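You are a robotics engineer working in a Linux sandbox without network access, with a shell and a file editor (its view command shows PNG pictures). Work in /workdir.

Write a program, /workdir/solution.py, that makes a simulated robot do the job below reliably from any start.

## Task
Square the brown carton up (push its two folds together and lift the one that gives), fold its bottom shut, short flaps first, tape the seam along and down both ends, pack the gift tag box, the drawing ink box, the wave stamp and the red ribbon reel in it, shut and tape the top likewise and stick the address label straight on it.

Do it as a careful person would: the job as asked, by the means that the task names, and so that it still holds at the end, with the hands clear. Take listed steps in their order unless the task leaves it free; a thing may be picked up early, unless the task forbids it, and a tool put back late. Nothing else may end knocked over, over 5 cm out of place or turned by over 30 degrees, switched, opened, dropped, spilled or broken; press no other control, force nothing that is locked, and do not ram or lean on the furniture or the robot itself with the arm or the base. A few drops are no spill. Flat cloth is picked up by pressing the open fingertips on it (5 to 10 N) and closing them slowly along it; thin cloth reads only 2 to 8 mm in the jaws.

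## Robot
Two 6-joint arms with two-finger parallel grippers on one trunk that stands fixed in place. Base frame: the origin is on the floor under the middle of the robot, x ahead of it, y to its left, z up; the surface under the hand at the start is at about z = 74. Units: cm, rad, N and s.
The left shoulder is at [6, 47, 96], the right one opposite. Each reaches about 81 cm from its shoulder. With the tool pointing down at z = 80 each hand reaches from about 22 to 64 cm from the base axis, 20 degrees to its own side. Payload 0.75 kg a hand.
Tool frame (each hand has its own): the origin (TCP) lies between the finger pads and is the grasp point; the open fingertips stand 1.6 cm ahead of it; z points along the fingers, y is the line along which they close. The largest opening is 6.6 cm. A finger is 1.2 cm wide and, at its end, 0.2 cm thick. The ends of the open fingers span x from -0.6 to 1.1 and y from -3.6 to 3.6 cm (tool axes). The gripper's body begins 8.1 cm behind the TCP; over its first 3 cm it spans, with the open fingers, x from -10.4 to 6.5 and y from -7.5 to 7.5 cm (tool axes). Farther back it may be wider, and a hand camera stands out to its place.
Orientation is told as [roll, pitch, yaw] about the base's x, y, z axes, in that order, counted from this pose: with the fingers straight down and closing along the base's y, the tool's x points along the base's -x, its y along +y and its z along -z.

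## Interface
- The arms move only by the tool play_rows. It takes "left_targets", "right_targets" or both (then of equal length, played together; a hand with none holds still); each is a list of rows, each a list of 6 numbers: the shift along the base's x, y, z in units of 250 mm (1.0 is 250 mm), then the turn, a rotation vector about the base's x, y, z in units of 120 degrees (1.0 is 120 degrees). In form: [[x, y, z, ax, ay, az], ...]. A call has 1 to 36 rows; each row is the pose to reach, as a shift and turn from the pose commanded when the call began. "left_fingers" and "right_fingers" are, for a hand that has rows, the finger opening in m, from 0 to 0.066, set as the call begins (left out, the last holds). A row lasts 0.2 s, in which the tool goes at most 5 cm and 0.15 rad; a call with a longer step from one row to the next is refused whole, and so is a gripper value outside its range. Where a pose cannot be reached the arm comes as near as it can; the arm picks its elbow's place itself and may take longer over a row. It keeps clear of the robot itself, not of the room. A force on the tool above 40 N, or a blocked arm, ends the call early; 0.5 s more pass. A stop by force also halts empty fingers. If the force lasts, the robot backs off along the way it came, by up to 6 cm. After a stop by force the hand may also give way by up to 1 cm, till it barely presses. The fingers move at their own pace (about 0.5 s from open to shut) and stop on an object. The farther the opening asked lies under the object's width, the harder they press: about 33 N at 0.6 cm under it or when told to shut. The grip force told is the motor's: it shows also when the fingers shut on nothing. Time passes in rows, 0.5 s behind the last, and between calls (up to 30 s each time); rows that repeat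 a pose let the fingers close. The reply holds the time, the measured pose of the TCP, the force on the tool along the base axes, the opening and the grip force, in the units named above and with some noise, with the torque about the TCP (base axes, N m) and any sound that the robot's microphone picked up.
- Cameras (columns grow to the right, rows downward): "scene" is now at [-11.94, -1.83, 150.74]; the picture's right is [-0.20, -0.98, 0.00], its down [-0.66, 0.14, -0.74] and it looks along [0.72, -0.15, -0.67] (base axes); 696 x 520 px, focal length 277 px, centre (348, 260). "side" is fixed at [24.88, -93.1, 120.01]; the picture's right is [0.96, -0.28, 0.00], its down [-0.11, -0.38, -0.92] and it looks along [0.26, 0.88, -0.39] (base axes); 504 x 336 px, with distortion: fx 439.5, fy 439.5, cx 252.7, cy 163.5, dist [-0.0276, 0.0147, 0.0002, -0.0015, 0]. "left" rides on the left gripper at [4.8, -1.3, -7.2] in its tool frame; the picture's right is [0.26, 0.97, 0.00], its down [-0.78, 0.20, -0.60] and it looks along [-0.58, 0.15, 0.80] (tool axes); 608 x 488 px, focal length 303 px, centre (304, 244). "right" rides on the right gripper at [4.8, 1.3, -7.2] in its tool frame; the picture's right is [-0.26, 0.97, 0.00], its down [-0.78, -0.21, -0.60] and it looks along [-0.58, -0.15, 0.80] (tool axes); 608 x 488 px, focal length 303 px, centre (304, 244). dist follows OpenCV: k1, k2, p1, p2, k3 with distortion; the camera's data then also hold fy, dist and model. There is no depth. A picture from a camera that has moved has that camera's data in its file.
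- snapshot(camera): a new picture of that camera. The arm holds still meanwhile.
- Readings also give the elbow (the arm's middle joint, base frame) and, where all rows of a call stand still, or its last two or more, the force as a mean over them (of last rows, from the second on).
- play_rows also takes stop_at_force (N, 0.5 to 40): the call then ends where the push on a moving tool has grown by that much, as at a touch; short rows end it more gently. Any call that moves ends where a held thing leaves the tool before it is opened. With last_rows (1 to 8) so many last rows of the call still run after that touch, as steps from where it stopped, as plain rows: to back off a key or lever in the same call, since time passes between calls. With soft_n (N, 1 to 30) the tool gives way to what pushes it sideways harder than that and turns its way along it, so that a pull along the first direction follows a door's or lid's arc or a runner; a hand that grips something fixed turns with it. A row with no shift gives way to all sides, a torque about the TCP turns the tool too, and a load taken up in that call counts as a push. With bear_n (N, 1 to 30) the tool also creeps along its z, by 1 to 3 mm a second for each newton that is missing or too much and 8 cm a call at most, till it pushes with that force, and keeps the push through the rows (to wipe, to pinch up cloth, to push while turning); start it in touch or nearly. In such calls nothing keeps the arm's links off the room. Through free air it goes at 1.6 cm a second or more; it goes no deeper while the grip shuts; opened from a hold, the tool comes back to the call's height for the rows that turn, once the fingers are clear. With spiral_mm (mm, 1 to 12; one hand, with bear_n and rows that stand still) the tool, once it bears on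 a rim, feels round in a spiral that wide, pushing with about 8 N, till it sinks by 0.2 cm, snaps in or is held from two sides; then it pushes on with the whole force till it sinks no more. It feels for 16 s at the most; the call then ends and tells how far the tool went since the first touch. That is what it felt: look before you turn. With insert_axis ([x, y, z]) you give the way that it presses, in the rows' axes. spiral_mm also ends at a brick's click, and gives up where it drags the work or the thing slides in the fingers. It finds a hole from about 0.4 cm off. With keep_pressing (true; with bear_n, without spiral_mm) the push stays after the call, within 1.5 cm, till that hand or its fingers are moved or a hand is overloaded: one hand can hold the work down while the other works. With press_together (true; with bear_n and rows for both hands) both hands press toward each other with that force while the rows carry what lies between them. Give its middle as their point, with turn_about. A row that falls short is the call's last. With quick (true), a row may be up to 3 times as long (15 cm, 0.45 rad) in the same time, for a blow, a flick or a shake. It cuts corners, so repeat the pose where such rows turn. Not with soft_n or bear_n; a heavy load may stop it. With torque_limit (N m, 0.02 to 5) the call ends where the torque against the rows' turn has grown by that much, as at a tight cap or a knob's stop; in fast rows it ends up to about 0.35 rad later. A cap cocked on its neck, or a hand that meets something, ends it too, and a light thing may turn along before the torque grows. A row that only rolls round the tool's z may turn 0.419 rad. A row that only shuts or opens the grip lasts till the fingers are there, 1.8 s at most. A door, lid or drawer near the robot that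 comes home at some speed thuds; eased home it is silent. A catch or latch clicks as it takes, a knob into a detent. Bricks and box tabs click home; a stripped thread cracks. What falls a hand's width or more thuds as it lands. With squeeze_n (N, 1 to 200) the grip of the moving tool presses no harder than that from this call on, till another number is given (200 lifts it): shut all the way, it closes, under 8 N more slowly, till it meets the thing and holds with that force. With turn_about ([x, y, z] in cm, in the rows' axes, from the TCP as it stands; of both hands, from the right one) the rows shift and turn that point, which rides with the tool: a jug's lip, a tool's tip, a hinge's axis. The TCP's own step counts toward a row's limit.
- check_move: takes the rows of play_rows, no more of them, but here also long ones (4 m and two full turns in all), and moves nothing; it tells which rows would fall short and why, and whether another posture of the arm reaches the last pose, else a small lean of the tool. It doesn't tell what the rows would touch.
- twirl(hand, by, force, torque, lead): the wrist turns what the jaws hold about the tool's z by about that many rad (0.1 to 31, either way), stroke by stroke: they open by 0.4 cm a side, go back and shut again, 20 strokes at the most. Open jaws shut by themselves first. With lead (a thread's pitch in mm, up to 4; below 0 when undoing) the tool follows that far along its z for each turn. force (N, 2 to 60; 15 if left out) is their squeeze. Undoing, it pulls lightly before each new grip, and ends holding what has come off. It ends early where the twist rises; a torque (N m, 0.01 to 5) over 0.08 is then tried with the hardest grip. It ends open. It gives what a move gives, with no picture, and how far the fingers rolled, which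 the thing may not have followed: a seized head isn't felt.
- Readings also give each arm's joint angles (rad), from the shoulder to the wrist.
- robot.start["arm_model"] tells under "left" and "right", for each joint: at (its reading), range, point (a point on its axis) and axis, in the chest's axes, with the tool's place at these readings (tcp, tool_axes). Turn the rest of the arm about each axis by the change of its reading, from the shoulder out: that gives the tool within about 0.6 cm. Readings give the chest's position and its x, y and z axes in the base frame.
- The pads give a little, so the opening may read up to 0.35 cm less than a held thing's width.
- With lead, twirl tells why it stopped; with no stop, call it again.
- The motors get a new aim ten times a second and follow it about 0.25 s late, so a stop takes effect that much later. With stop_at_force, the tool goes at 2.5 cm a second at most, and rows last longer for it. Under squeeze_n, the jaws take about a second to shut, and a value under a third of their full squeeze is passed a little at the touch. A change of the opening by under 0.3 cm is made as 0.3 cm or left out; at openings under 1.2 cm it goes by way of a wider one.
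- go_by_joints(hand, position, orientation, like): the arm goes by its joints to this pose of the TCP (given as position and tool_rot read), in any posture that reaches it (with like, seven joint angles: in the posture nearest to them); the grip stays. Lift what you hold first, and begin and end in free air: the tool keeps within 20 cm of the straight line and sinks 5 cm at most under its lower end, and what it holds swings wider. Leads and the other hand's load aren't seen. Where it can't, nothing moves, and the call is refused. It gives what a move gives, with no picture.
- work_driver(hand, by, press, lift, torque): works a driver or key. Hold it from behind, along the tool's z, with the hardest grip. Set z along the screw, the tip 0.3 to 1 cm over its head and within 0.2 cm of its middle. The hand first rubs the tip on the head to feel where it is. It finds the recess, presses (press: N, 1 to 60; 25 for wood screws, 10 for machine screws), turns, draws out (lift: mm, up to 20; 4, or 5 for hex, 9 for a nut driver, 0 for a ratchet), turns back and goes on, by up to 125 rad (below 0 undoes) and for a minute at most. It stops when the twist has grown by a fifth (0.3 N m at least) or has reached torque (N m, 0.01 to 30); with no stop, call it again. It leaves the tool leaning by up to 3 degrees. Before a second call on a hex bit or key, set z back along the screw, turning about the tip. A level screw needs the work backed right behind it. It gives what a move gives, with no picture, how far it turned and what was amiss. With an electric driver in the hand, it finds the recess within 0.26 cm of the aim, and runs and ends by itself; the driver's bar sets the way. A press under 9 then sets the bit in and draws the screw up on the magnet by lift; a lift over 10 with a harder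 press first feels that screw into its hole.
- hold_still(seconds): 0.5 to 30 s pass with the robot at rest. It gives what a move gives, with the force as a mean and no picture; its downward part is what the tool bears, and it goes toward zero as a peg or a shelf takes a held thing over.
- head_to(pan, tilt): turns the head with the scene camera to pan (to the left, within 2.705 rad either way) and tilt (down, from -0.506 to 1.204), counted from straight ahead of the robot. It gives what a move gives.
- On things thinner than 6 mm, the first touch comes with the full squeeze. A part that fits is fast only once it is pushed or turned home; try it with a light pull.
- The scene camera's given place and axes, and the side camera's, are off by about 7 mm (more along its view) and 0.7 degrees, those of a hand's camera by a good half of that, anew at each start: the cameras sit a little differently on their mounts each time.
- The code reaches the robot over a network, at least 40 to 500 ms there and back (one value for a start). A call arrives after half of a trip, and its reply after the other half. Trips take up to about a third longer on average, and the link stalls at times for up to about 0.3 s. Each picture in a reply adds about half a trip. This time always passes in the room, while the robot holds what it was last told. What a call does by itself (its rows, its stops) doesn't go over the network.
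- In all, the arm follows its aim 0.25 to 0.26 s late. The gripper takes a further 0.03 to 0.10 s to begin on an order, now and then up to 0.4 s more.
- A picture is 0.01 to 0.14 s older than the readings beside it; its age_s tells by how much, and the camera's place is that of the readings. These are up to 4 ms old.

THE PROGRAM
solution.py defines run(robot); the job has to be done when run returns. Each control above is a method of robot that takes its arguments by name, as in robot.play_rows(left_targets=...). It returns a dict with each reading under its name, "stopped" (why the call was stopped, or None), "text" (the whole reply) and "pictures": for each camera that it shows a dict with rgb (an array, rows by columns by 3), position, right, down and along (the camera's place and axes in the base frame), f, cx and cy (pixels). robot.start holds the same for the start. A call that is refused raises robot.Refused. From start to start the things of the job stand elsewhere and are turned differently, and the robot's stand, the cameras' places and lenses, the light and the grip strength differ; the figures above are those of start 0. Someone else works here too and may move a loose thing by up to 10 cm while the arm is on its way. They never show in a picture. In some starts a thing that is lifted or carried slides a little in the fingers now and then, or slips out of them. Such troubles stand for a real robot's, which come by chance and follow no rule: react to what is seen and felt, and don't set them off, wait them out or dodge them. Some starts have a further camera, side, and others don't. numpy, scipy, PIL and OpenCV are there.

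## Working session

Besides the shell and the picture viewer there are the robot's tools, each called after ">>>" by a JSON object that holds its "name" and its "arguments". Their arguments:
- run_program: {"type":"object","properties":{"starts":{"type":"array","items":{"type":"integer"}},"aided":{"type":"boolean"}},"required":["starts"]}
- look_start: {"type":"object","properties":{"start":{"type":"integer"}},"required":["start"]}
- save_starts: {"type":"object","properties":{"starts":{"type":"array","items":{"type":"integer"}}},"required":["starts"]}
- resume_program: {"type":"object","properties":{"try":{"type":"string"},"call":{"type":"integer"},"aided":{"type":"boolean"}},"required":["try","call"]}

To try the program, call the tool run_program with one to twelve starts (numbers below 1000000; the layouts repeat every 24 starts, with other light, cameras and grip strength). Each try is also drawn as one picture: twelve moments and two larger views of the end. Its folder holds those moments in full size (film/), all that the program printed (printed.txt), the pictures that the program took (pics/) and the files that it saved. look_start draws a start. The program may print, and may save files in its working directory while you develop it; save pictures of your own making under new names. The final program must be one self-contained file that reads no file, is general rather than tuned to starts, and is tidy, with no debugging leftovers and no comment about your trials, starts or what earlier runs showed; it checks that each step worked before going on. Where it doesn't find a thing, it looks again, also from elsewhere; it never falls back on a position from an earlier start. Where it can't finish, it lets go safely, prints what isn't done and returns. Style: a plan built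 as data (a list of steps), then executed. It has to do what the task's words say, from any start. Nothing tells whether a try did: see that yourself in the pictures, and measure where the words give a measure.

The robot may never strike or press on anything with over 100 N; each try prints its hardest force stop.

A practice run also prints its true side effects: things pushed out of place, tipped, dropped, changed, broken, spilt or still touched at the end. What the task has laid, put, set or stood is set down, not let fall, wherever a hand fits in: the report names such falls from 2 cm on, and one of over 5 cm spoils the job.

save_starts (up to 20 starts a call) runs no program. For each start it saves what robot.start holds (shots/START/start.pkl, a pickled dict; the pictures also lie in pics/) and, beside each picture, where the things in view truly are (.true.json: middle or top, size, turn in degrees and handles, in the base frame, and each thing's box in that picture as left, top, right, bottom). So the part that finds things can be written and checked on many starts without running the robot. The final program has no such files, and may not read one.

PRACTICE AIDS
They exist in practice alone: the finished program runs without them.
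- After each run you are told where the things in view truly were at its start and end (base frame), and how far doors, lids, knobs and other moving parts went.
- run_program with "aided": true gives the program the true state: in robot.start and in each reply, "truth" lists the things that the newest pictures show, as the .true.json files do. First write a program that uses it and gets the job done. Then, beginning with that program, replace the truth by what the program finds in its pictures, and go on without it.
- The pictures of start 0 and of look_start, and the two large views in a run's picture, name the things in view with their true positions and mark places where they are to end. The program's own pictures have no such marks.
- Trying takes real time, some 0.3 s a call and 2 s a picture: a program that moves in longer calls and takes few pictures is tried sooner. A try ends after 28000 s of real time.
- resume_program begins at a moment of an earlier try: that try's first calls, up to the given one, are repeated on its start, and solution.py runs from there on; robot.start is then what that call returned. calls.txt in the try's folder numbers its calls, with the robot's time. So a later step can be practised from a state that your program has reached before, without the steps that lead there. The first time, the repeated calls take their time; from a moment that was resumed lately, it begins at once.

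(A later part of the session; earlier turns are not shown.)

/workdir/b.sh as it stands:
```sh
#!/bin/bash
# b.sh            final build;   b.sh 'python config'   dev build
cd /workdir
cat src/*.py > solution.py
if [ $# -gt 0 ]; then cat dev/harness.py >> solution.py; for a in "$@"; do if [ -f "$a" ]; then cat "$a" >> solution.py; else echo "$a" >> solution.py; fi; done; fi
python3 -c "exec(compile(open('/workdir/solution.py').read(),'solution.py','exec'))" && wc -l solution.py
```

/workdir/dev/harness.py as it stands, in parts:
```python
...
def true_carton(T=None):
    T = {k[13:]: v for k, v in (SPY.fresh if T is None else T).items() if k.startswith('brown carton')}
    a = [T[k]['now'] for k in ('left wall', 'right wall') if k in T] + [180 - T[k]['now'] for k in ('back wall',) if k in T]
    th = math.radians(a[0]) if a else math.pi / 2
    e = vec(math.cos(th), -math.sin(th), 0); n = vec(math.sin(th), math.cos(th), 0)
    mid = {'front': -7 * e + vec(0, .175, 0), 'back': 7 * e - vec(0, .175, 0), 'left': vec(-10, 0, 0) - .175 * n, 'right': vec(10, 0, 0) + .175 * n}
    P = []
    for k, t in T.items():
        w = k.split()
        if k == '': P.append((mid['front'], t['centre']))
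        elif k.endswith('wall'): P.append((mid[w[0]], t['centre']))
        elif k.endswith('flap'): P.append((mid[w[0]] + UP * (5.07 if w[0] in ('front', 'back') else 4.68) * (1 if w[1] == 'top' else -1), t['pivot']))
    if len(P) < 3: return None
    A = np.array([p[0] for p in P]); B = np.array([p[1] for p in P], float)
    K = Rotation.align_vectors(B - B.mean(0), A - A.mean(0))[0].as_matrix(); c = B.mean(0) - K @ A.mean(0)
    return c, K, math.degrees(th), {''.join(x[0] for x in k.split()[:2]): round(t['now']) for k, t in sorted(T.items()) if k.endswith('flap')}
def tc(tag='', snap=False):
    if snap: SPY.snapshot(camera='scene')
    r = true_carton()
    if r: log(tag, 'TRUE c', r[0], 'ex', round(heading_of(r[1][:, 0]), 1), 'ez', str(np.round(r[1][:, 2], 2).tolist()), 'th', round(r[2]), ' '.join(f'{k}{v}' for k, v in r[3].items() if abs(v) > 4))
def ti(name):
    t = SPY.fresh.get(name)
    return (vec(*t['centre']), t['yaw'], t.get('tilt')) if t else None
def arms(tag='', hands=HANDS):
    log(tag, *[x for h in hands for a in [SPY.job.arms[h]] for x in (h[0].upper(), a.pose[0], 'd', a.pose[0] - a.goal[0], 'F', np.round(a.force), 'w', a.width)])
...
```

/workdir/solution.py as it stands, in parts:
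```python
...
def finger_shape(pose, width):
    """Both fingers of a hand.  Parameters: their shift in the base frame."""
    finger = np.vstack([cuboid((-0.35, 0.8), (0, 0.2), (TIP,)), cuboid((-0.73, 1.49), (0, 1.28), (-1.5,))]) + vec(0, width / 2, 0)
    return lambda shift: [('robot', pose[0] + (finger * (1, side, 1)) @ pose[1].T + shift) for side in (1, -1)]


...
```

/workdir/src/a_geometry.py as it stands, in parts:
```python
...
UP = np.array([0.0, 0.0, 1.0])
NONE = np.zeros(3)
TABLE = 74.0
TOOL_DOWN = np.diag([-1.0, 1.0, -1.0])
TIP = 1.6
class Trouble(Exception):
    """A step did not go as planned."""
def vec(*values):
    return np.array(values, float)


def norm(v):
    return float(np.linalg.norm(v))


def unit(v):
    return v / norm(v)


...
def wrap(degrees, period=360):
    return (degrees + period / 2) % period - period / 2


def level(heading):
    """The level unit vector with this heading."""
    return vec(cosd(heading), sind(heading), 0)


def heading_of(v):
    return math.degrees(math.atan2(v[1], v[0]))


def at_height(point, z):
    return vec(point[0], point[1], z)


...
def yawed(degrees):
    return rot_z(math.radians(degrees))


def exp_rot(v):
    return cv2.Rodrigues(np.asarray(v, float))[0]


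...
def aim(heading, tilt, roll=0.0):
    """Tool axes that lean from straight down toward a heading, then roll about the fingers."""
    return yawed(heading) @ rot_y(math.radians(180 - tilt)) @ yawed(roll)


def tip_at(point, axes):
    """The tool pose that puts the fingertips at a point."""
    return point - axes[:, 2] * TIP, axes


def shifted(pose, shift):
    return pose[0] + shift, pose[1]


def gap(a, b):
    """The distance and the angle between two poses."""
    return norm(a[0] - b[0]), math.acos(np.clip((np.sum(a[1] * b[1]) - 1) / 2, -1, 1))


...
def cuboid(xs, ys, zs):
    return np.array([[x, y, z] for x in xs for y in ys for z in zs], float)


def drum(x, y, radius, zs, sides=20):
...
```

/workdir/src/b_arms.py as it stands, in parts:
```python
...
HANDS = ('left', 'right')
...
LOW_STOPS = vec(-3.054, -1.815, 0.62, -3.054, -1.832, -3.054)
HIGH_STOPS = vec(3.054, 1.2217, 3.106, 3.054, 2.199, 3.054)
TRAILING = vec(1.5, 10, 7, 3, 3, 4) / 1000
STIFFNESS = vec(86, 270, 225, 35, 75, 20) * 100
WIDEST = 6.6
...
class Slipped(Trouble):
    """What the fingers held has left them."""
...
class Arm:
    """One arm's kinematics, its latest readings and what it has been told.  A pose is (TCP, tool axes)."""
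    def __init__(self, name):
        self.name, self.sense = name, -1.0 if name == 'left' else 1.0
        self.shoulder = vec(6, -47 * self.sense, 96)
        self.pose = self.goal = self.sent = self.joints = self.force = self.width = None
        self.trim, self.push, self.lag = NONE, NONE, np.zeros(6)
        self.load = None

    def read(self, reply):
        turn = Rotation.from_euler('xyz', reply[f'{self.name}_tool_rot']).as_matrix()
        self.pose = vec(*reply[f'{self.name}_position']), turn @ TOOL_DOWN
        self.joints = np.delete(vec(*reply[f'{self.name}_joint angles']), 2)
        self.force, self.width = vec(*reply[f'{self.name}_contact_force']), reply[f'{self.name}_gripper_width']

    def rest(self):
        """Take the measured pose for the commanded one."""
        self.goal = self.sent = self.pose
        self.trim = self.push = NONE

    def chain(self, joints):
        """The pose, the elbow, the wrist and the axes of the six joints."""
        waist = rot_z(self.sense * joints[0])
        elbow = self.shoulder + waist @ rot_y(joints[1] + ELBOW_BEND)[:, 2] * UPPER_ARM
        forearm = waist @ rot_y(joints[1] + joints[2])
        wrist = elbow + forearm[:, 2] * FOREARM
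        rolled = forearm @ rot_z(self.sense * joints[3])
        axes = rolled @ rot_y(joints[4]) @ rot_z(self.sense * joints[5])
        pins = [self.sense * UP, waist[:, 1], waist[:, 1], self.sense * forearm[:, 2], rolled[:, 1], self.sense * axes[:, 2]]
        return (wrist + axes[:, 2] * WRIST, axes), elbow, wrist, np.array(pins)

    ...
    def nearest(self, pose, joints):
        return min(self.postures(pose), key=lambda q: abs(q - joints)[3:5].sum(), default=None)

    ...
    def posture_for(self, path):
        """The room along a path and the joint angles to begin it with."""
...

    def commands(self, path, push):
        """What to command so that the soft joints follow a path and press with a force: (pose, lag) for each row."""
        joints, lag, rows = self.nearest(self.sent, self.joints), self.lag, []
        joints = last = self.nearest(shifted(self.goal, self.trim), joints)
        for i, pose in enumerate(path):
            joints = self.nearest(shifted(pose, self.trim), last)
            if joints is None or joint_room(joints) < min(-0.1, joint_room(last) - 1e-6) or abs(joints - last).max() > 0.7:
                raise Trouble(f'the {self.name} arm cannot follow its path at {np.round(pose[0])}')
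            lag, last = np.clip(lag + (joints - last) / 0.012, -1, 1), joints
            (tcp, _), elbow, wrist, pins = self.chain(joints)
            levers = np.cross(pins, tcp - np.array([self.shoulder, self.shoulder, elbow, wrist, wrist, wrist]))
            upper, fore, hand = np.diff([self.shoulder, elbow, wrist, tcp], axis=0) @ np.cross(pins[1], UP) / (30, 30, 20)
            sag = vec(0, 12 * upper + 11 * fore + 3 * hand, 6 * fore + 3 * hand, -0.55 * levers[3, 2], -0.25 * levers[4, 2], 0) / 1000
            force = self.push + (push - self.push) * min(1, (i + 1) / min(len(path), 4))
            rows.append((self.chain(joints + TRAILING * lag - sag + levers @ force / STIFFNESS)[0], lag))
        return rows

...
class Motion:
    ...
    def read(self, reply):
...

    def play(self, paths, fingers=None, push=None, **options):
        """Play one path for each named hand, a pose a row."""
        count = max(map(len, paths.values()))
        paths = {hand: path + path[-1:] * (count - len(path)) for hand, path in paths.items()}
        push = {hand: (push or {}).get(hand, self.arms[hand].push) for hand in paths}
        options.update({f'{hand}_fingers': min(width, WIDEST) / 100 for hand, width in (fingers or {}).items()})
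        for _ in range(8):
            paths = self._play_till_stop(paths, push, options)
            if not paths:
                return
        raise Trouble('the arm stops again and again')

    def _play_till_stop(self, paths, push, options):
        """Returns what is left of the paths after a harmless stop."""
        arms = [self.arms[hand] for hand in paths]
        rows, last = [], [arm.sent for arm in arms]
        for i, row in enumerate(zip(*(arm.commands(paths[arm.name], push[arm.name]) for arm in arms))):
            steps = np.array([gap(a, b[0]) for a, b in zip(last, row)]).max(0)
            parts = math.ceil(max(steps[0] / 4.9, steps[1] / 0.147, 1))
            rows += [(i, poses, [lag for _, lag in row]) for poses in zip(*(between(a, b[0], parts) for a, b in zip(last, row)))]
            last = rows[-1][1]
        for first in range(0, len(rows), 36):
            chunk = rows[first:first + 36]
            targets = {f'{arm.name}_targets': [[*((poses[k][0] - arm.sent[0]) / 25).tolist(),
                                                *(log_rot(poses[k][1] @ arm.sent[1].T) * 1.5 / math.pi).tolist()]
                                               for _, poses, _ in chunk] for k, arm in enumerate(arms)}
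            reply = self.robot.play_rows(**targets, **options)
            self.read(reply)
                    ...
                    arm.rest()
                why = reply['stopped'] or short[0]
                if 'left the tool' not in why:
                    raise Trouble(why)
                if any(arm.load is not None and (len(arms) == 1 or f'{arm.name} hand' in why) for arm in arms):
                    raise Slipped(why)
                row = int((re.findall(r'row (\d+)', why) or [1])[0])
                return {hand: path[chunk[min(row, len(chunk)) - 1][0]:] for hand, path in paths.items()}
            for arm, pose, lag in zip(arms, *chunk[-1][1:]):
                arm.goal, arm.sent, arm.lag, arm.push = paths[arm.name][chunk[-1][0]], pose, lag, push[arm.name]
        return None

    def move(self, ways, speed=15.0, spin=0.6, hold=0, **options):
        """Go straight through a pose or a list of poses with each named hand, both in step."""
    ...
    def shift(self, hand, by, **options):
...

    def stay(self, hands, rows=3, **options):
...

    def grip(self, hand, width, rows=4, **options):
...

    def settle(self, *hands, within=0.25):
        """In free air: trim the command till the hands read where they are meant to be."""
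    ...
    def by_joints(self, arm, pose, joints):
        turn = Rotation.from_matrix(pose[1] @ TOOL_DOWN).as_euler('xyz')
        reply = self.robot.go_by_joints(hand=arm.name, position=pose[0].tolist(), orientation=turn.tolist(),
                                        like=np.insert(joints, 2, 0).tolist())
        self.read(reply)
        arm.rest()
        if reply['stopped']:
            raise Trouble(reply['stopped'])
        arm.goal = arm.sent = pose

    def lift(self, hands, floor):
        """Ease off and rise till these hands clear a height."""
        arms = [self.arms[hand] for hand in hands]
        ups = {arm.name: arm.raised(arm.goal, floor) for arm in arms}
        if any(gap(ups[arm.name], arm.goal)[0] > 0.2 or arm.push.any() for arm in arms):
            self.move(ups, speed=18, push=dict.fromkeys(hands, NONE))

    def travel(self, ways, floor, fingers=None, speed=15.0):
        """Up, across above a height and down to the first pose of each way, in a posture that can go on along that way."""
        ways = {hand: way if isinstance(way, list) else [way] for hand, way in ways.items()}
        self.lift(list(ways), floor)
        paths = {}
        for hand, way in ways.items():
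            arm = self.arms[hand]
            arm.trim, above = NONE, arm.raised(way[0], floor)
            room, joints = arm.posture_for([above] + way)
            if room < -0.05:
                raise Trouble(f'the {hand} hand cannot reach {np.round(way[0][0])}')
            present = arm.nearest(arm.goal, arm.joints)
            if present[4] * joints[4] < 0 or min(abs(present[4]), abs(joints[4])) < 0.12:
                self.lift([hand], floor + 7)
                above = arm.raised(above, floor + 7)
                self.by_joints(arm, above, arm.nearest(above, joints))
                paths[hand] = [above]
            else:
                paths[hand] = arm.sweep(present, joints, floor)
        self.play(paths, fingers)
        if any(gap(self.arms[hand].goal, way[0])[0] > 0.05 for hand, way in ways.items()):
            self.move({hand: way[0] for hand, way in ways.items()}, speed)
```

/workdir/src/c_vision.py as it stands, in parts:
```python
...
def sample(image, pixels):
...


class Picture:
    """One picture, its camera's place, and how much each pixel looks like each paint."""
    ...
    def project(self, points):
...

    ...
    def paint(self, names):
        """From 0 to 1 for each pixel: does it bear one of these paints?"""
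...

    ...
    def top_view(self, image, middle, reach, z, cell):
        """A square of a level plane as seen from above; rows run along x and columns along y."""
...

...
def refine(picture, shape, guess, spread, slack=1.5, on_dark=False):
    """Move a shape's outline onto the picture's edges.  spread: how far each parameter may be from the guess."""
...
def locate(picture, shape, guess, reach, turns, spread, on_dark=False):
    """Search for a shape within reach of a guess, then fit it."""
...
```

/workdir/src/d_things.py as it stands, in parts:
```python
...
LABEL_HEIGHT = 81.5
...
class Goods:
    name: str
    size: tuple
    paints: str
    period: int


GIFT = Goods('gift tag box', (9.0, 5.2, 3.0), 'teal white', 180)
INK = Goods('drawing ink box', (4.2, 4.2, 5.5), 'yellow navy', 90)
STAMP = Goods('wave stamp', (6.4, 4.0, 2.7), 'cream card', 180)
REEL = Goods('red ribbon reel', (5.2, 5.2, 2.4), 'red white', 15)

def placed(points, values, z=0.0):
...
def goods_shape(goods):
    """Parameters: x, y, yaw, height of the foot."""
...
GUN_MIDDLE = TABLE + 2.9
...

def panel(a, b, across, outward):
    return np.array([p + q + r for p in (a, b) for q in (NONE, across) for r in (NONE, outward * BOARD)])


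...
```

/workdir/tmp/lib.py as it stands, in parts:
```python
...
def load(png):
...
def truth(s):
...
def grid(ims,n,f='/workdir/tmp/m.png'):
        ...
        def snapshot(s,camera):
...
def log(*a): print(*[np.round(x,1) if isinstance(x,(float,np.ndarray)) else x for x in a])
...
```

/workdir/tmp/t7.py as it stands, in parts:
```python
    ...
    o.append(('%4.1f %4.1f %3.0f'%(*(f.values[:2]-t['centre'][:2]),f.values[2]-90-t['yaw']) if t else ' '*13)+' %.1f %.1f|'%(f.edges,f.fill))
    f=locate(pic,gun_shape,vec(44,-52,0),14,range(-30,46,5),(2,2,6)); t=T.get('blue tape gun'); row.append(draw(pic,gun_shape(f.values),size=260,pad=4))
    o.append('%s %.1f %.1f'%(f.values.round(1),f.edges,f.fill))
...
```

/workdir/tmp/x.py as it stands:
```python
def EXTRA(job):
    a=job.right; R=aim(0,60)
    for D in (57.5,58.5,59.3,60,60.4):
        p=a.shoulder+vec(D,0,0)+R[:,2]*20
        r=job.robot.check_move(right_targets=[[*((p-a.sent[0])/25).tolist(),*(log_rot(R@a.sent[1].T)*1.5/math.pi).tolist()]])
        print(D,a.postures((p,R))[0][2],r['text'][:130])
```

```bash
cd /workdir; python3 - <<'EOF'
import re
p='src/b_arms.py'; s=open(p).read()
s=s.replace("""        self.shoulder = vec(6, -47 * self.sense, 96)
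""","""        self.shoulder, self.offset = vec(6, -47 * self.sense, 96), NONE
""")
s=s.replace("self.pose = vec(*reply[f'{self.name}_position']), turn @ TOOL_DOWN","self.pose = vec(*reply[f'{self.name}_position']) + self.offset, turn @ TOOL_DOWN")
s=s.replace('''    def chain(self, joints):''','''    def seen_off(self, by):
        """The hand has been seen so far from where it was thought to be."""
        self.offset, self.shoulder = self.offset + by, self.shoulder + by
        self.pose, self.goal, self.sent = (shifted(pose, by) for pose in (self.pose, self.goal, self.sent))

    def chain(self, joints):''')
s=s.replace("position=pose[0].tolist(),","position=(pose[0] - arm.offset).tolist(),")
s=s.replace("""        joints, lag, rows = self.nearest(self.sent, self.joints), self.lag, []
        joints = last = self.nearest(shifted(self.goal, self.trim), joints)
""","""        lag, last, rows = self.lag, self.aimed, []
""")
s=s.replace("rows.append((self.chain(joints + TRAILING * lag - sag + levers @ force / STIFFNESS)[0], lag))","rows.append((self.chain(joints + TRAILING * lag - sag + levers @ force / STIFFNESS)[0], (lag, joints)))")
s=s.replace("""        self.goal = self.sent = self.pose
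        self.trim""","""        self.goal, self.sent, self.aimed = self.pose, self.pose, self.joints
        self.trim""")
s=s.replace("self.pose = self.goal = self.sent = self.joints = self.force","self.pose = self.goal = self.sent = self.joints = self.aimed = self.force")
s=s.replace("(pose, lag) for each row","(pose, joints' state) a row")
s=s.replace("[lag for _, lag in row])","[state for _, state in row])")
s=s.replace("""            for arm, pose, lag in zip(arms, *chunk[-1][1:]):
                arm.goal, arm.sent, arm.lag, arm.push = paths[arm.name][chunk[-1][0]], pose, lag, push[arm.name]""","""            for arm, pose, state in zip(arms, *chunk[-1][1:]):
                arm.goal, arm.sent, arm.push = paths[arm.name][chunk[-1][0]], pose, push[arm.name]
                arm.lag, arm.aimed = state""")
s=s.replace("        arm.goal = arm.sent = pose\n","        arm.goal, arm.sent, arm.aimed = pose, pose, arm.nearest(pose, arm.joints)\n")
open(p,'w').write(s)
p='src/d_things.py'; s=open(p).read()
s=s.replace("""    period: int
""","""    period: int
    depth: float
""")
s=s.replace("'teal white', 180)","'teal white', 180, 1.9)").replace("'yellow navy', 90)","'yellow navy', 90, 2.4)").replace("'cream card', 180)","'cream card', 180, 1.7)").replace("'red white', 15)","'red white', 15, 1.6)\nGOODS = (GIFT, INK, STAMP, REEL)")
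s=s.replace('''def panel(''','''def finger_shape(axes, width):
    """Both fingers of a hand.  Parameters: x, y, nothing, z of the TCP."""
    finger = np.vstack([cuboid((-0.3, 0.85), (0, 0.2), (TIP,)), cuboid((-0.65, 1.55), (0, 1.26), (-1.5,))]) + vec(0, width / 2, 0)
    return lambda values: [('robot', values[[0, 1, 3]] + (finger * (1, side, 1)) @ axes.T) for side in (1, -1)]


def panel(''')
open(p,'w').write(s)
EOF
cat > src/e_job.py <<'EOF'


# ---------------------------------------------------------------- looking

HEAD = dict(pan=-0.3, tilt=0.9)
PARK = {'left': (vec(31, 27, 103), aim(-30, 15)), 'right': (vec(34, -52, 103), aim(0, 15))}
LOW_FLOOR = 83.0


class Job(Motion):
    """The robot with all that it has found out so far."""

    def __init__(self, robot):
        super().__init__(robot)
        self.table_colours = {}
        self.mounts = dict.fromkeys(HANDS, NONE)
        self.scene_turn = np.eye(3)
        self.edge = None
        self.places = {}
        self.label = self.gun = self.gun_home = self.tube = self.box = None
        self.held = dict.fromkeys(HANDS)
        self.floor = LOW_FLOOR

    def look(self, camera='scene'):
        reply = self.robot.snapshot(camera=camera)
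        picture = Picture(reply['pictures'][camera], self.table_colours.get(camera))
        self.table_colours[camera] = picture.table
        if camera == 'scene':
            picture.axes = self.scene_turn @ picture.axes
        else:
            arm = self.arms[camera]
            picture.eye = picture.eye + arm.offset - arm.pose[1] @ self.mounts[camera]
        return picture

    def park(self, *hands):
        hands = [hand for hand in hands or HANDS if gap(self.arms[hand].goal, PARK[hand])[0] > 1.5]
        if hands:
            self.travel({hand: PARK[hand] for hand in hands}, self.floor)

    def fingers_in(self, picture, hand, reach=0.0, rise=0.0):
        """How far from their readings a picture shows the fingers; None if it does not show them well."""
        arm = self.arms[hand]
        shape, guess = finger_shape(arm.pose[1], arm.width), np.insert(arm.pose[0], 2, 0)
        if reach:
            fit = locate(picture, shape, guess, reach, [0], (1, 1, 0, 0))
        else:
            fit = refine(picture, shape, guess, (0.4, 0.4, 0, rise), slack=0.7)
        return (fit.values - guess)[[0, 1, 3]] if fit.edges > 0.55 and fit.fill > 0.6 else None


def sight_cameras(job):
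    """Match all cameras to the fingers that they see."""
    job.robot.head_to(**HEAD)
    for arm in job.arms.values():
        job.by_joints(arm, shifted(arm.pose, UP), arm.joints)
    for z in (85, 92, 97):
        job.travel({'left': tip_at(vec(43, -6, z), aim(-75, 50)), 'right': tip_at(vec(43, -24, z), aim(75, 50))},
                   LOW_FLOOR, dict.fromkeys(HANDS, WIDEST))
        job.stay(HANDS, 2)
        picture = job.look()
        offsets = [job.fingers_in(picture, hand, reach=3.5) for hand in HANDS]
        if all(offset is not None for offset in offsets) and norm(offsets[0] - offsets[1]) < 2:
            break
    else:
        raise Trouble('the scene camera does not show the fingers')
    common, ray = np.mean(offsets, 0), (job.left.pose[0] + job.right.pose[0]) / 2 - picture.eye
    job.scene_turn = exp_rot(np.cross(unit(ray + common), unit(ray))) @ job.scene_turn
    for hand, offset in zip(HANDS, offsets):
        job.arms[hand].seen_off(offset - common)
    job.park()
    for hand in HANDS:
        offset = job.fingers_in(job.look(hand), hand, rise=0.4)
        if offset is not None:
            job.mounts[hand] = job.mounts[hand] + offset @ job.arms[hand].pose[1]
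    log('offsets', *offsets, 'mounts', *job.mounts.values())


def front_edge(picture):
    """The x at which the table top begins."""
    xs, ys = np.meshgrid(np.arange(20, 46, 0.25), np.arange(-60, 15, 1.0), indexing='ij')
    top = sample(picture.paint('table'), picture.project(np.dstack([xs, ys, np.full_like(xs, TABLE)]))) > 0.5
    begins = np.array([top[i:i + 8].all(0) & ~top[i - 1] for i in range(4, len(top) - 8)])
    votes = np.convolve(begins.sum(1), np.ones(5), 'same')
    if votes.max() < 8:
        raise Trouble("the table's edge is not to be seen")
    return float(xs[4 + votes.argmax(), 0])


def find_goods(picture, goods, guess, reach):
    fit = locate(picture, goods_shape(goods), guess, reach, range(0, goods.period, 15), (2, 2, 15 * (goods is not REEL), 0))
    return fit.values if fit.good else None


def find_gun(picture, guess, reach):
    fit = locate(picture, gun_shape, guess, reach, range(-45, 46, 5), (2, 2, 6))
    return fit.values if fit.good else None


def find_label(picture, guess, reach):
    fit = locate(picture, label_shape, guess, reach, range(-45, 46, 5), (2, 2, 8, 0), on_dark=True)
    return fit.values if fit.good else None


def find_flat_carton(picture):
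    fit = locate(picture, tube_shape, vec(48, -14, 0, 2), 18, range(-50, 51, 5), (2, 2, 6, 0))
    return fit.values if fit.good else None


def views(job):
    """Pictures of the table from one place after the other."""
    job.park()
    yield job.look()
    for hand, x, y in (('left', 42, 10), ('right', 44, -50), ('right', 52, -20), ('left', 50, 20), ('right', 42, -78)):
        heading = heading_of(vec(x, y, 0) - job.arms[hand].shoulder)
        job.travel({hand: (vec(x, y, 102), aim(heading, 30, 180 * 0))}, job.floor, {hand: WIDEST})
        yield job.look(hand)
        yield job.look()
        job.park()


def survey(job):
    for picture in views(job):
        job.edge = job.edge or front_edge(picture)
        if job.tube is None:
            job.tube = find_flat_carton(picture)
        if job.gun is None:
            job.gun = find_gun(picture, vec(44, -52, 5), 16)
        if job.label is None:
            job.label = find_label(picture, vec(61, 9, 0, LABEL_HEIGHT), 12)
        for goods in GOODS:
            if job.places.get(goods) is None:
                job.places[goods] = find_goods(picture, goods, vec(48, 0, 0, TABLE), 28)
        if all(found is not None for found in (job.tube, job.gun, job.label, *job.places.values())):
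            return
    raise Trouble('not all things are to be seen')
EOF
cat > src/f_handling.py <<'EOF'


# ---------------------------------------------------------------- taking and setting down

GUN_GRIP = (vec(4.5, 0, -0.5), aim(0, 42, 180))
GUN_HULL = np.vstack([cuboid((-6.5, 24.7), (-4.4, 1), (-2.9, 2.9)), drum(12.6, 2.5, 5.3, (-2.9, 2.9), 8)])
GUN_WEIGHT = 4.4


def hand_points(width):
    fingers = [(x, side * y, TIP - d) for d in np.arange(0, 8.2, 1.35) for side in (1, -1)
               for x in (-0.35 - 0.15 * d, 0.85 + 0.25 * d) for y in (width / 2, width / 2 + 0.2 + 0.4 * d)]
    return np.vstack([fingers, cuboid((-2.2, 2.2), np.linspace(-8, 8, 7), (-7,)), cuboid((4, 6.5), (-3, 0, 3), (-7, -9))])


def obstacles(job, but=None):
    """Upright blocks around what stands on the table: (x, y, yaw), half length, half width, top."""
    blocks = [(place[:3], *(vec(*goods.size[:2]) / 2 * (0.9 if goods is REEL else 1)), place[3] + goods.size[2])
              for goods, place in job.places.items() if goods is not but and place is not None]
    blocks.append((job.label[:3] + level(job.label[2]) * 2.2, 7.5, 6.2, LABEL_HEIGHT + 0.5))
    if job.gun is not None:
        blocks.append((job.gun + level(job.gun[2]) * 9 + level(job.gun[2] + 90) * 1.7, 15.7, 6.2, TABLE + 5.8))
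    if job.tube is not None:
        blocks.append((job.tube[:3] + level(job.tube[2] - 90) * 7, 12.3, 17.2, TABLE + 1))
    return blocks


def clearance(points, blocks):
    least = 9.0
    for (x, y, yaw), half_length, half_width, top in blocks:
        local = (points - vec(x, y, top)) @ yawed(yaw)
        beyond = np.column_stack([abs(local[:, :2]) - (half_length, half_width), local[:, 2]])
        least = min(least, (np.linalg.norm(beyond.clip(0), axis=1) + beyond.max(1).clip(None, 0)).min())
    return least


def grasp_pose(goods, place, heading, tilt, slide=0.0):
    """slide: how far beyond the thing's middle the fingertips take it."""
    ahead = slide + goods.depth / 2 * math.tan(math.radians(tilt))
    return tip_at(at_height(place, place[3] + goods.size[2] - goods.depth) + level(heading) * ahead, aim(heading, tilt))


def opening_for(goods):
    return min(WIDEST, goods.size[1] + 1.9)


def merit(job, hand, goods, place, heading, tilt):
    """How well a hand can come down around a thing; below 0 if it cannot."""
    pose = grasp_pose(goods, place, heading, tilt)
    room, joints = job.arms[hand].posture_for([shifted(pose, UP * 7), pose])
    if room < 0.04:
        return -9.0
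    clear = clearance(pose[0] + hand_points(opening_for(goods)) @ pose[1].T, obstacles(job, goods))
    return min(clear - 0.2, 1.0) + min(room, 0.3) * (clear > 0.2) * (joints[4] > 0) - abs(tilt - 20) * 0.004


def best_grasp(job, hand, goods, place, tilts=(20, 8, 30, 42)):
    """(merit, heading, tilt) of the best way to take a thing."""
    outward = heading_of(place[:3] - job.arms[hand].shoulder)
    headings = [wrap(place[2] + turn) for turn in range(0, 360, goods.period) if abs(wrap(place[2] + turn - outward)) < 125]
    return max((merit(job, hand, goods, place, heading, tilt) - abs(wrap(heading - outward)) * 0.001, heading, tilt)
               for heading in headings for tilt in tilts)


def search_goods(job, goods):
    """Look for a thing that is not where it was."""
    job.places[goods] = None
    for picture in views(job):
        for y in (0, -40, -80):
            job.places[goods] = find_goods(picture, goods, vec(48, y, 0, TABLE), 24)
            if job.places[goods] is not None:
                return
    raise Trouble(f'the {goods.name} is not to be seen')


def pick(job, hand, goods, tilts=(20, 8, 30, 42), slide=0.0):
    """Take a thing from the table, guided by the hand's camera."""
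    arm = job.arms[hand]
    if job.places[goods] is None:
        search_goods(job, goods)
    for _ in range(5):
        planned = job.places[goods]
        worth, heading, tilt = best_grasp(job, hand, goods, planned, tilts)
        if worth < -1:
            raise Trouble(f'the {hand} hand cannot get at the {goods.name}')
        pose = grasp_pose(goods, planned, heading, tilt, slide)
        job.travel({hand: [shifted(pose, UP * 8), pose]}, job.floor, {hand: opening_for(goods)})
        for height, reach in ((goods.depth + 1.3, 13), (0, 3)):
            place = find_goods(job.look(hand), goods, job.places[goods], reach)
            if place is None:
                search_goods(job, goods)
                break
            job.places[goods] = place
            turn = 0 if goods is REEL else wrap(place[2] - heading, goods.period)
            log(goods.name, hand, 'worth', worth, round(heading), tilt, 'moved', place[:2] - planned[:2], round(turn), 'err', ti(goods.name) and place[:2] - ti(goods.name)[0][:2], ti(goods.name) and round(wrap(place[2] - ti(goods.name)[1], goods.period)))
            if norm(place[:2] - planned[:2]) > 2.5 or abs(turn) > 15:
                break
            heading += turn
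            job.move({hand: shifted(grasp_pose(goods, place, heading, tilt, slide), UP * height)}, speed=8)
            job.settle(hand, within=0.2)
        else:
            job.grip(hand, 0, 6, squeeze_n=16)
            if abs(arm.width - goods.size[1] + 0.15) > 0.5:
                raise Trouble(f'the {goods.name} is not rightly in the fingers ({arm.width} cm)')
            corners = goods_shape(goods)(vec(*place[:2], heading, place[3]))[0][1]
            arm.load = (corners - arm.pose[0]) @ arm.pose[1]
            job.held[hand], job.places[goods] = (goods, tilt, slide), None
            job.shift(hand, UP * 2.5, speed=6)
            return
    raise Trouble(f'the {goods.name} does not stay where it is seen')


def check_hold(job, hand):
    if job.arms[hand].width < job.held[hand][0].size[1] - 1:
        raise Slipped(f'the {job.held[hand][0].name} has slipped')


def put(job, hand, place):
    """Set what a hand holds down on the table."""
    goods, tilt, slide = job.held[hand]
    pose = grasp_pose(goods, place, place[2], tilt, slide)
    job.travel({hand: [shifted(pose, UP * 2), pose]}, job.floor - 2)
    check_hold(job, hand)
    job.settle(hand, within=0.4)
    job.move({hand: shifted(pose, -UP * 0.15)}, speed=4, hold=1)
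    job.arms[hand].load, job.held[hand], job.places[goods] = None, None, place
    job.grip(hand, opening_for(goods), 3)
    job.shift(hand, UP * (goods.depth + 2), speed=8)


def free_place(job, hand, spots):
    """Of these spots, the first one with room for what a hand holds and where the right hand can take it again."""
    goods, tilt, _ = job.held[hand]
    options = []
    for rank, (x, y) in enumerate(spots):
        outward = heading_of(vec(x, y, 0) - job.arms[hand].shoulder)
        for turn in (0, -35, 35):
            place = vec(x, y, outward + turn, TABLE)
            body = placed(cuboid(*(np.linspace(-size / 2, size / 2, 4) for size in goods.size[:2]), (-2,)), place, TABLE)
            worth = min(clearance(body, obstacles(job)) - 0.5, merit(job, hand, goods, place, place[2], tilt))
            if worth > 0 and hand == 'left':
                worth = min(worth, best_grasp(job, 'right', goods, place, (20, 30))[0])
            if worth > 0.9:
                return place
            options.append((worth, -rank, turn, place))
    worth, _, _, place = max(options, key=lambda option: option[:3])
    if worth < -0.5:
        raise Trouble(f'there is no room for the {goods.name}')
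    return place


def is_aside(job, goods):
    return job.places[goods] is not None and job.places[goods][1] < -66


def shelf_spots(job):
    return [(job.edge + x, y) for x, y in ((7, -90), (19, -89), (7, -78), (19, -77), (8, -100), (28, -78))]


def move_aside(job, hands):
    """Carry the goods out of the carton's way to the right; what only the left hand reaches it brings to the middle."""
    while True:
        for goods in GOODS:
            if job.places[goods] is None:
                search_goods(job, goods)
        waiting = [goods for goods in GOODS if not is_aside(job, goods)]
        if not waiting:
            return
        options = [(best_grasp(job, hand, goods, job.places[goods])[0], hand, goods) for hand in hands for goods in waiting]
        worth, hand, goods = max(options, key=lambda o: o[0] + 2 * (o[1] == 'right' and o[0] > 0.3))
        if worth < 0.3 and 'left' not in hands:
            return
        job.park(*(other for other in HANDS if other != hand))
        pick(job, hand, goods)
        middle = [(job.edge + x, y) for y in (1, 4, -2) for x in (8, 12, 5, 16, 20)]
        put(job, hand, free_place(job, hand, middle if hand == 'left' else shelf_spots(job)))


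def gun_grip(place):
    return at_height(place, GUN_MIDDLE) + yawed(place[2]) @ GUN_GRIP[0], yawed(place[2]) @ GUN_GRIP[1]


def take_gun(job):
    arm = job.right
    for _ in range(4):
        planned = job.gun
        pose = gun_grip(planned)
        job.travel({'right': [shifted(pose, UP * 9 - level(planned[2]) * 2), pose]}, job.floor, {'right': 5.5})
        job.gun = find_gun(job.look('right'), planned, 12)
        t = SPY.fresh.get('blue tape gun')
        log('gun', planned, job.gun, t and (t['handles'], t['yaw']))
        if job.gun is None:
            job.gun = next((found for picture in views(job) if (found := find_gun(picture, planned, 16)) is not None), planned)
        elif norm(job.gun[:2] - planned[:2]) < 2.5:
            break
    else:
        raise Trouble('the tape gun is not to be found')
    pose = gun_grip(job.gun)
    job.move({'right': shifted(pose, UP * 3.5)}, speed=10)
    job.settle('right')
    job.move({'right': pose}, speed=6, hold=1)
    job.grip('right', 0, 5, squeeze_n=200)
    if not 1.6 < arm.width < 3.0:
        raise Trouble(f'the tape gun is not rightly in the fingers ({arm.width} cm)')
    if job.gun_home is None:
        job.gun_home = job.gun
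    arm.load, job.gun = (GUN_HULL - GUN_GRIP[0]) @ GUN_GRIP[1], None
    job.shift('right', UP * 4, speed=6, push={'right': UP * GUN_WEIGHT})


def lay_gun(job, place):
    pose = gun_grip(place)
    job.travel({'right': [shifted(pose, UP * 5), pose]}, job.floor - 2, push={'right': UP * GUN_WEIGHT})
    job.move({'right': shifted(pose, UP * 0.6)}, speed=4, push={'right': NONE}, hold=1)
    job.right.load, job.gun = None, place
    job.grip('right', 5.5)
    job.shift('right', UP * 6 - level(place[2]) * 2, speed=8)


def park_gun(job):
    take_gun(job)
    lay_gun(job, vec(job.edge + 12, -63, 0))
EOF
cat > src/g_carton.py <<'EOF'


# ---------------------------------------------------------------- squaring the carton

FLAT_HEADING = 18.0


def on_flat(tube, along, across, z=TABLE + 0.8):
    return placed(vec(along, across, 0), tube, z)


def lay_out_carton(job):
    """Slide the flat carton to where both hands reach its folds, pressing on it with the fingertips."""
    wanted = vec(max(42.5, job.edge + 8.5), -16.5, FLAT_HEADING)
    for _ in range(7):
        job.park()
        tube = find_flat_carton(job.look())
        if tube is None:
            raise Trouble('the flat carton is not to be seen')
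        job.tube = tube
        distance, turn = norm(tube[:2] - wanted[:2]), wanted[2] - tube[2]
        log('flat', tube); tc()
        if distance < 1.8 and abs(turn) < 6:
            return
        stages = [tube[:3] + (wanted - tube[:3]) * share for share in np.linspace(0, 1, 5)]
        spots = {'left': (-3, 6, -62, 42), 'right': (-3, -16, 45, 25)}
        ways = {hand: [tip_at(on_flat(stage, along, across), aim(heading, tilt)) for stage in stages]
                for hand, (along, across, heading, tilt) in spots.items()}
        if job.left.posture_for(ways['left'])[0] < 0.05 or distance > 5:
            ways = {'right': [tip_at(on_flat(vec(*stage[:2], tube[2]), 0, -7), aim(45, 25)) for stage in stages]}
        job.travel({hand: [shifted(way[0], UP * 2)] + way for hand, way in ways.items()}, job.floor, dict.fromkeys(ways, 0))
        job.move({hand: way[0] for hand, way in ways.items()}, speed=4, push=dict.fromkeys(ways, -UP * 7), hold=2)
        job.move({hand: way[1:] for hand, way in ways.items()}, speed=6, hold=2)
        arms('slid', list(ways))
EOF
python3 - <<'EOF'
p='/workdir/src/b_arms.py'; s=open(p).read()
s=s.replace('''    def lift(self, hands, floor):''','''    def lift(self, hands, floor, push=None):''')
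s=s.replace('''        if any(gap(ups[arm.name], arm.goal)[0] > 0.2 or arm.push.any() for arm in arms):
            self.move(ups, speed=18, push=dict.fromkeys(hands, NONE))''','''        push = {hand: (push or {}).get(hand, NONE) for hand in hands}
        if any(gap(ups[arm.name], arm.goal)[0] > 0.2 or norm(arm.push - push[arm.name]) > 0 for arm in arms):
            self.move(ups, speed=18, push=push)''')
s=s.replace("def travel(self, ways, floor, fingers=None, speed=15.0):","def travel(self, ways, floor, fingers=None, speed=15.0, push=None):").replace("self.lift(list(ways), floor)","self.lift(list(ways), floor, push)").replace("self.lift([hand], floor + 7)","self.lift([hand], floor + 7, push)").replace("self.play(paths, fingers)","self.play(paths, fingers, push)")
open(p,'w').write(s)
EOF
cat > src/z_plan.py <<'EOF'


# ---------------------------------------------------------------- the plan

PLAN = [
    ('sight the cameras', sight_cameras),
    ('find the things', survey),
    ('move the tape gun aside', park_gun),
    ('move the near goods aside', move_aside, ('right',)),
    ('lay the flat carton out', lay_out_carton),
    ('move the other goods aside', move_aside, HANDS),
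]


def recover(job):
    for arm in job.arms.values():
        if arm.load is None:
            job.grip(arm.name, min(WIDEST, arm.width + 1.5))
    job.lift(HANDS, job.floor)


def execute(job, plan):
    for number, (what, act, *arguments) in enumerate(plan):
        for _ in range(2):
            try:
                act(job, *arguments)
                break
            except (Trouble, job.robot.Refused):
                recover(job)
        else:
            print('Not done:', what)
            return


def run(robot):
    execute(Job(robot), PLAN)
EOF
cat > tmp/t.py <<'EOF'
exec(open('/workdir/tmp/lib.py').read())
for s in range(24):
    st=pickle.load(open(f'/workdir/shots/{s}/start.pkl','rb')); pic=Picture(st['pictures']['scene']); T=truth(s)
    try: e=front_edge(pic)
    except Trouble: e=None
    f=locate(pic, label_shape, vec(61, 9, 0, LABEL_HEIGHT), 12, range(-45, 46, 5), (2, 2, 8, 0), on_dark=True); t=T.get('address label')
    print(s,e,t and (f.values[:2]-t['centre'][:2],round(f.values[2]-t['yaw']-90)),round(f.edges,2),round(f.fill,2),round(f.shown,2),end=' | ' if s%2==0 else '\n')
EOF
python3 tmp/t.py; ./b.sh ''
```

```text
0 30.5 (array([13.85, -6.44]), 4) 0.38 0.82 0.84 | 1 30.5 (array([ 10.98, -12.37]), -8) 0.54 0.85 1.0
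2 30.5 (array([-1.16, -0.77]), 0) 0.88 0.65 0.4 | 3 31.5 (array([ 1.9 , -1.05]), -7) 0.77 0.76 0.68
4 30.5 (array([ 0.51, -0.49]), -2) 0.98 0.83 0.64 | 5 34.5 (array([-1.15,  0.49]), 0) 1.0 0.95 1.0
6 29.25 (array([-0.84,  1.06]), 1) 1.0 0.91 1.0 | 7 28.75 (array([-1.88,  0.26]), -1) 0.97 0.84 0.84
8 30.0 (array([ 15.13, -12.82]), -19) 0.55 0.88 0.76 | 9 29.0 (array([  9.97, -13.12]), 0) 0.55 0.89 1.0
10 30.25 (array([0.49, 1.13]), 0) 0.89 0.92 0.79 | 11 30.25 (array([ 0.26, -1.29]), 1) 0.92 0.87 0.71
12 30.25 (array([ 10.27, -10.63]), 14) 0.55 0.91 1.0 | 13 30.0 (array([ 12.05, -15.22]), 0) 0.56 0.9 1.0
14 36.75 (array([0.59, 0.25]), 1) 1.0 0.94 1.0 | 15 30.0 (array([-0.32, -0.6 ]), -1) 0.98 0.85 0.9
16 27.75 (array([2.32, 1.23]), 0) 1.0 0.96 1.0 | 17 34.75 (array([ 10.57, -14.41]), 1) 0.55 0.86 1.0
18 30.0 (array([-0.43,  0.58]), 0) 1.0 0.96 1.0 | 19 34.25 (array([-0.94, -1.36]), -1) 0.94 0.94 0.95
20 29.25 (array([-0.27, -1.19]), -1) 1.0 0.95 1.0 | 21 34.75 (array([0.17, 0.74]), 1) 0.91 0.9 0.99
22 28.5 (array([-2.47, -0.71]), -15) 0.62 0.67 0.64 | 23 34.0 (array([-1.38,  0.09]), -1) 1.0 0.93 1.0
1228 solution.py
```

```bash
cd /workdir; python3 - <<'EOF'
p='/workdir/src/e_job.py'; s=open(p).read()
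s=s.replace("""(2, 2, 8, 0), on_dark=True)
    return fit.values if fit.good else None""","""(2, 2, 8, 0), on_dark=True)
    return fit.values if fit.good and fit.edges > 0.7 else None""")
open(p,'w').write(s)
EOF
cat > tmp/mock.py <<'EOF'
exec(open('/workdir/tmp/lib.py').read())
class Refused(Exception): pass
class Mock:
    """kinematics only"""
    Refused=Refused
    def __init__(m,s):
        m.start=pickle.load(open(f'/workdir/shots/{s}/start.pkl','rb')); m.r=dict(m.start); m.A={h:Arm(h) for h in HANDS}; m.t=0; m.calls=0; m.gbj=0; m.cmd={}
        for h,a in m.A.items(): a.read(m.start); m.cmd[h]=a.pose
        m.width=lambda h,w: w; m.least=9
    def reply(m):
        m.calls+=1
        for h,a in m.A.items():
            m.r[h+'_position']=a.pose[0]; m.r[h+'_tool_rot']=Rotation.from_matrix(a.pose[1]@TOOL_DOWN).as_euler('xyz'); m.r[h+'_joint angles']=np.insert(a.joints,2,0)
        m.r['t']=m.t; return dict(m.r)
    def play_rows(m,**k):
        for h,a in m.A.items():
            if h+'_targets' in k:
                p,R=m.cmd[h]; last=(p,R)
                for row in k[h+'_targets']:
                    pose=(p+vec(*row[:3])*25,exp_rot(vec(*row[3:])*math.pi/1.5)@R); g=gap(last,pose); assert g[0]<=5 and g[1]<=.15,g; last=pose
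                    q=a.nearest(pose,a.joints)
                    if q is None or min((q-LOW_STOPS+vec(0,0,.15,0,0,0)).min(),(HIGH_STOPS-q).min())<0: raise Trouble(f'MOCK limit {h} {pose[0]} {q}')
                    a.joints=q
                a.pose=m.cmd[h]=pose; n=len(k[h+'_targets'])
                if h+'_fingers' in k: m.r[h+'_gripper_width']=m.width(h,k[h+'_fingers']*100)
        m.t+=n*.2+.7; return m.reply()
    def go_by_joints(m,hand,position,orientation,like):
        a=m.A[hand]; a.pose=m.cmd[hand]=(vec(*position),Rotation.from_euler('xyz',orientation).as_matrix()@TOOL_DOWN); a.joints=a.nearest(a.pose,np.delete(like,2)); m.gbj+=1; m.t+=3; return m.reply()
    def head_to(m,**k): return m.reply()
    def hold_still(m,seconds): m.t+=seconds; return m.reply()
Job.look=lambda job,camera='scene': None
Job.settle=lambda *a,**k: None
def mockjob(s):
    global SPY
    m=Mock(s); job=Job(m); T=truth(s); SPY=m; m.fresh={}; m.job=job
    job.edge=front_edge(Picture(m.start['pictures']['scene'])); job.edge=min(job.edge,35)
    job.places={g:vec(*T[g.name]['centre'][:2],T[g.name]['yaw'],TABLE) for g in GOODS}
    t=T.get('address label',dict(centre=[62,9],yaw=-90)); job.label=vec(*t['centre'][:2],t['yaw']+90,LABEL_HEIGHT)
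    t=T['brown carton']; job.tube=vec(*t['centre'][:2],t['yaw']+90,2)
    t=T.get('blue tape gun'); job.gun=vec(*t['handles'][0][:2],t['yaw']) if t else vec(46,-54,10)
    return job,m
EOF
cat > tmp/t.py <<'EOF'
exec(open('/workdir/tmp/mock.py').read())
log=lambda *a: None; tc=arms=log
find_goods=lambda pic,g,guess,reach: guess
find_gun=lambda pic,guess,reach: guess
_pick=pick
def pick(job,hand,goods,**k):
    w,h,t=best_grasp(job,hand,goods,job.places[goods]); O.append(f'{hand[0].upper()}{goods.name.split()[-2][:3]}{w:.1f}/{t}')
    m.width=lambda h,w: max(w,goods.size[1]-.1); _pick(job,hand,goods,**k); m.width=lambda h,w: max(w,goods.size[1]-.1)
def find_flat_carton(pic):
    global N; N+=1
    if N>=2: job.tube=vec(max(42.5, job.edge + 8.5), -16.5,job.tube[2] if N==2 else 18,2)
    return job.tube
for s in range(24):
    job,m=mockjob(s); O=[]; N=0; t0=time.time()
    try:
        job.park(); m.width=lambda h,w: max(w,2.2); park_gun(job)
        for p in PLAN[3:6]: p[1](job,*p[2:]); O.append('|')
    except Trouble as e: O.append(str(e))
    print(s,*O,round(m.t),m.gbj,round(time.time()-t0))
EOF
python3 tmp/t.py
```

```text
Traceback (most recent call last):
  File "/workdir/tmp/t.py", line 14, in <module>
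    job,m=mockjob(s); O=[]; N=0; t0=time.time()
          ~~~~~~~^^^
  File "<string>", line 39, in mockjob
KeyError: 'brown carton'
```

```bash
cd /workdir; python3 - <<'EOF'
p='/workdir/tmp/mock.py'; s=open(p).read()
s=s.replace("t=T['brown carton']; job.tube=vec(*t['centre'][:2],t['yaw']+90,2)","c,K,_,_=true_carton(T); job.tube=vec(*(c+K[:,0]*-7)[:2],heading_of(K[:,0])+90,2)")
open(p,'w').write(s)
EOF
python3 tmp/t.py
```

```text
0 Rtag1.2/30 Rink1.1/42 Rwav1.0/30 | | Lrib1.3/20 Rrib1.3/20 | 172 0 1
1 Rink1.3/20 Rtag1.1/30 Rrib1.1/42 | | Lwav-9.0/42 the left hand cannot get at the wave stamp 130 0 0
2 Rtag1.3/20 Rink1.2/30 Rwav1.2/30 Rrib1.1/42 | | | 149 0 0
3 Rtag1.1/30 | | Lrib1.3/20 Rrib1.3/20 Link1.2/20 Rink1.3/20 Lwav0.9/30 Rwav1.1/20 | 205 0 1
4 Rwav1.1/42 Rink1.0/42 | | Lrib1.3/20 Rrib1.1/30 Ltag1.3/20 Rtag1.2/20 | 195 0 1
5 Rtag1.2/20 Rwav1.1/30 | | Lrib1.3/20 Rrib1.3/20 Link1.3/20 Rink1.3/20 | 190 0 1
6 Rtag1.3/20 Rwav1.0/42 | | Link1.3/20 Rink1.3/20 Lrib1.3/20 Rrib1.3/20 | 192 0 1
7 Rtag1.3/20 Rink1.1/42 Rwav1.0/42 | | Lrib1.3/20 Rrib1.3/20 | 174 0 1
8 Rwav1.2/30 Rtag1.2/30 Rrib1.0/42 | | Link1.3/20 Rink1.3/20 | 170 0 0
9 Rtag1.2/30 Rink1.0/42 | | Lrib1.3/20 Rrib1.3/20 Lwav-0.7/20 Rwav1.2/20 | 194 0 1
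10 Rtag1.3/20 Rink1.1/42 | | Lrib1.3/20 Rrib1.3/20 Lwav-1.8/20 the left hand cannot get at the wave stamp 151 0 1
11 Rtag1.2/30 Rink0.9/42 | | Lrib1.3/20 Rrib1.3/20 Lwav1.2/20 Rwav1.2/20 | 195 0 1
12 Rink1.0/42 Rtag1.0/42 | | Lrib1.3/20 Rrib1.3/20 Lwav-2.1/20 the left hand cannot get at the wave stamp 154 0 1
13 Rtag1.2/30 Rink1.1/42 Rwav0.7/30 | | Lrib1.3/20 Rrib1.3/20 | 173 0 1
14 Rtag1.3/20 Rink1.1/42 | | Lrib1.3/20 Rrib1.3/20 Lwav-0.7/30 Rwav1.2/30 | 193 0 0
15 Rink0.9/42 Rtag0.8/20 Rwav1.2/30 | | Lrib1.3/20 Rrib1.3/20 | 172 0 1
16 | | Lrib1.3/20 Rrib1.3/20 Lwav1.3/20 Rwav1.2/20 Link1.2/20 Rink1.3/20 Ltag1.3/20 Rtag1.2/20 | 235 0 1
17 Rink1.2/30 | | Rtag1.2/20 Lrib1.3/20 Rrib1.3/20 Lwav1.2/30 Rwav1.2/30 | 192 0 1
18 Rtag1.3/20 Rwav1.0/42 Rink1.0/42 | | Lrib1.3/20 Rrib1.3/20 | 173 2 1
19 | | Lrib1.3/20 Rrib1.2/30 Ltag1.3/20 Rtag1.0/30 Link1.3/20 Rink1.3/20 Rwav-9.0/42 the right hand cannot get at the wave stamp 190 0 0
20 | | Lrib1.3/20 Rrib1.2/30 Ltag1.3/20 Rtag1.2/20 Link1.3/20 Rink1.3/20 Lwav1.3/20 Rwav1.2/20 | 235 0 1
21 Rtag1.2/30 | | Lrib1.3/20 Rrib1.3/20 Link1.3/20 Rink1.3/20 Lwav1.0/42 Rwav1.2/30 | 215 0 1
22 Rink1.2/30 Rwav1.1/42 Rtag1.0/42 | | Lrib1.3/20 Rrib1.3/20 | 170 0 1
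23 Rtag1.2/20 | | Link1.3/20 Rink1.3/20 Lrib1.3/20 Rrib1.3/20 Rwav-9.0/42 the right hand cannot get at the wave stamp 168 0 1
```

```bash
cd /workdir; cat > tmp/t2.py <<'EOF'
exec(open('/workdir/tmp/mock.py').read())
ims=[]
for s in (1,9,10,12,14,19,23,21):
    job,m=mockjob(s); print(s,job.places[STAMP][:3],job.label[:3],job.tube[:3])
    pic=Picture(m.start['pictures']['scene'])
    im=pic.top_view(pic.rgb,vec(52,-2),24,76,.16)[::-1,::-1,::-1].astype(np.uint8).copy(); cv2.putText(im,str(s),(2,14),0,.5,(0,255,255),1); ims.append(im)
grid(ims,4)
EOF
python3 tmp/t2.py
```

```text
1 [ 62.5  -5.3 -18. ] [62.4  7.8  5. ] [ 50.22 -20.81 -21.44]
9 [50.5  2.  99. ] [60.5  9.   0. ] [ 48. -14.  -0.]
10 [  52.2    9.1 -107. ] [ 62.5  11.3 -18. ] [ 45.19 -12.21  -7.99]
12 [ 51.7   4.8 -90. ] [60.3 10.1  6. ] [ 51.1  -13.06  -8.13]
14 [ 52.9  -3.4 -51. ] [ 65.1   8.4 -12. ] [ 51.81 -22.48 -22.48]
19 [56.  10.3 41. ] [66.8 16.  13. ] [ 48.11 -10.2    0.24]
23 [  55.1    1.5 -175. ] [65.5  9.   0. ] [ 53.   -14.    -0.01]
21 [56.7  4.8  0. ] [69.1 14.1  4. ] [ 49.26 -13.04 -10.97]
```

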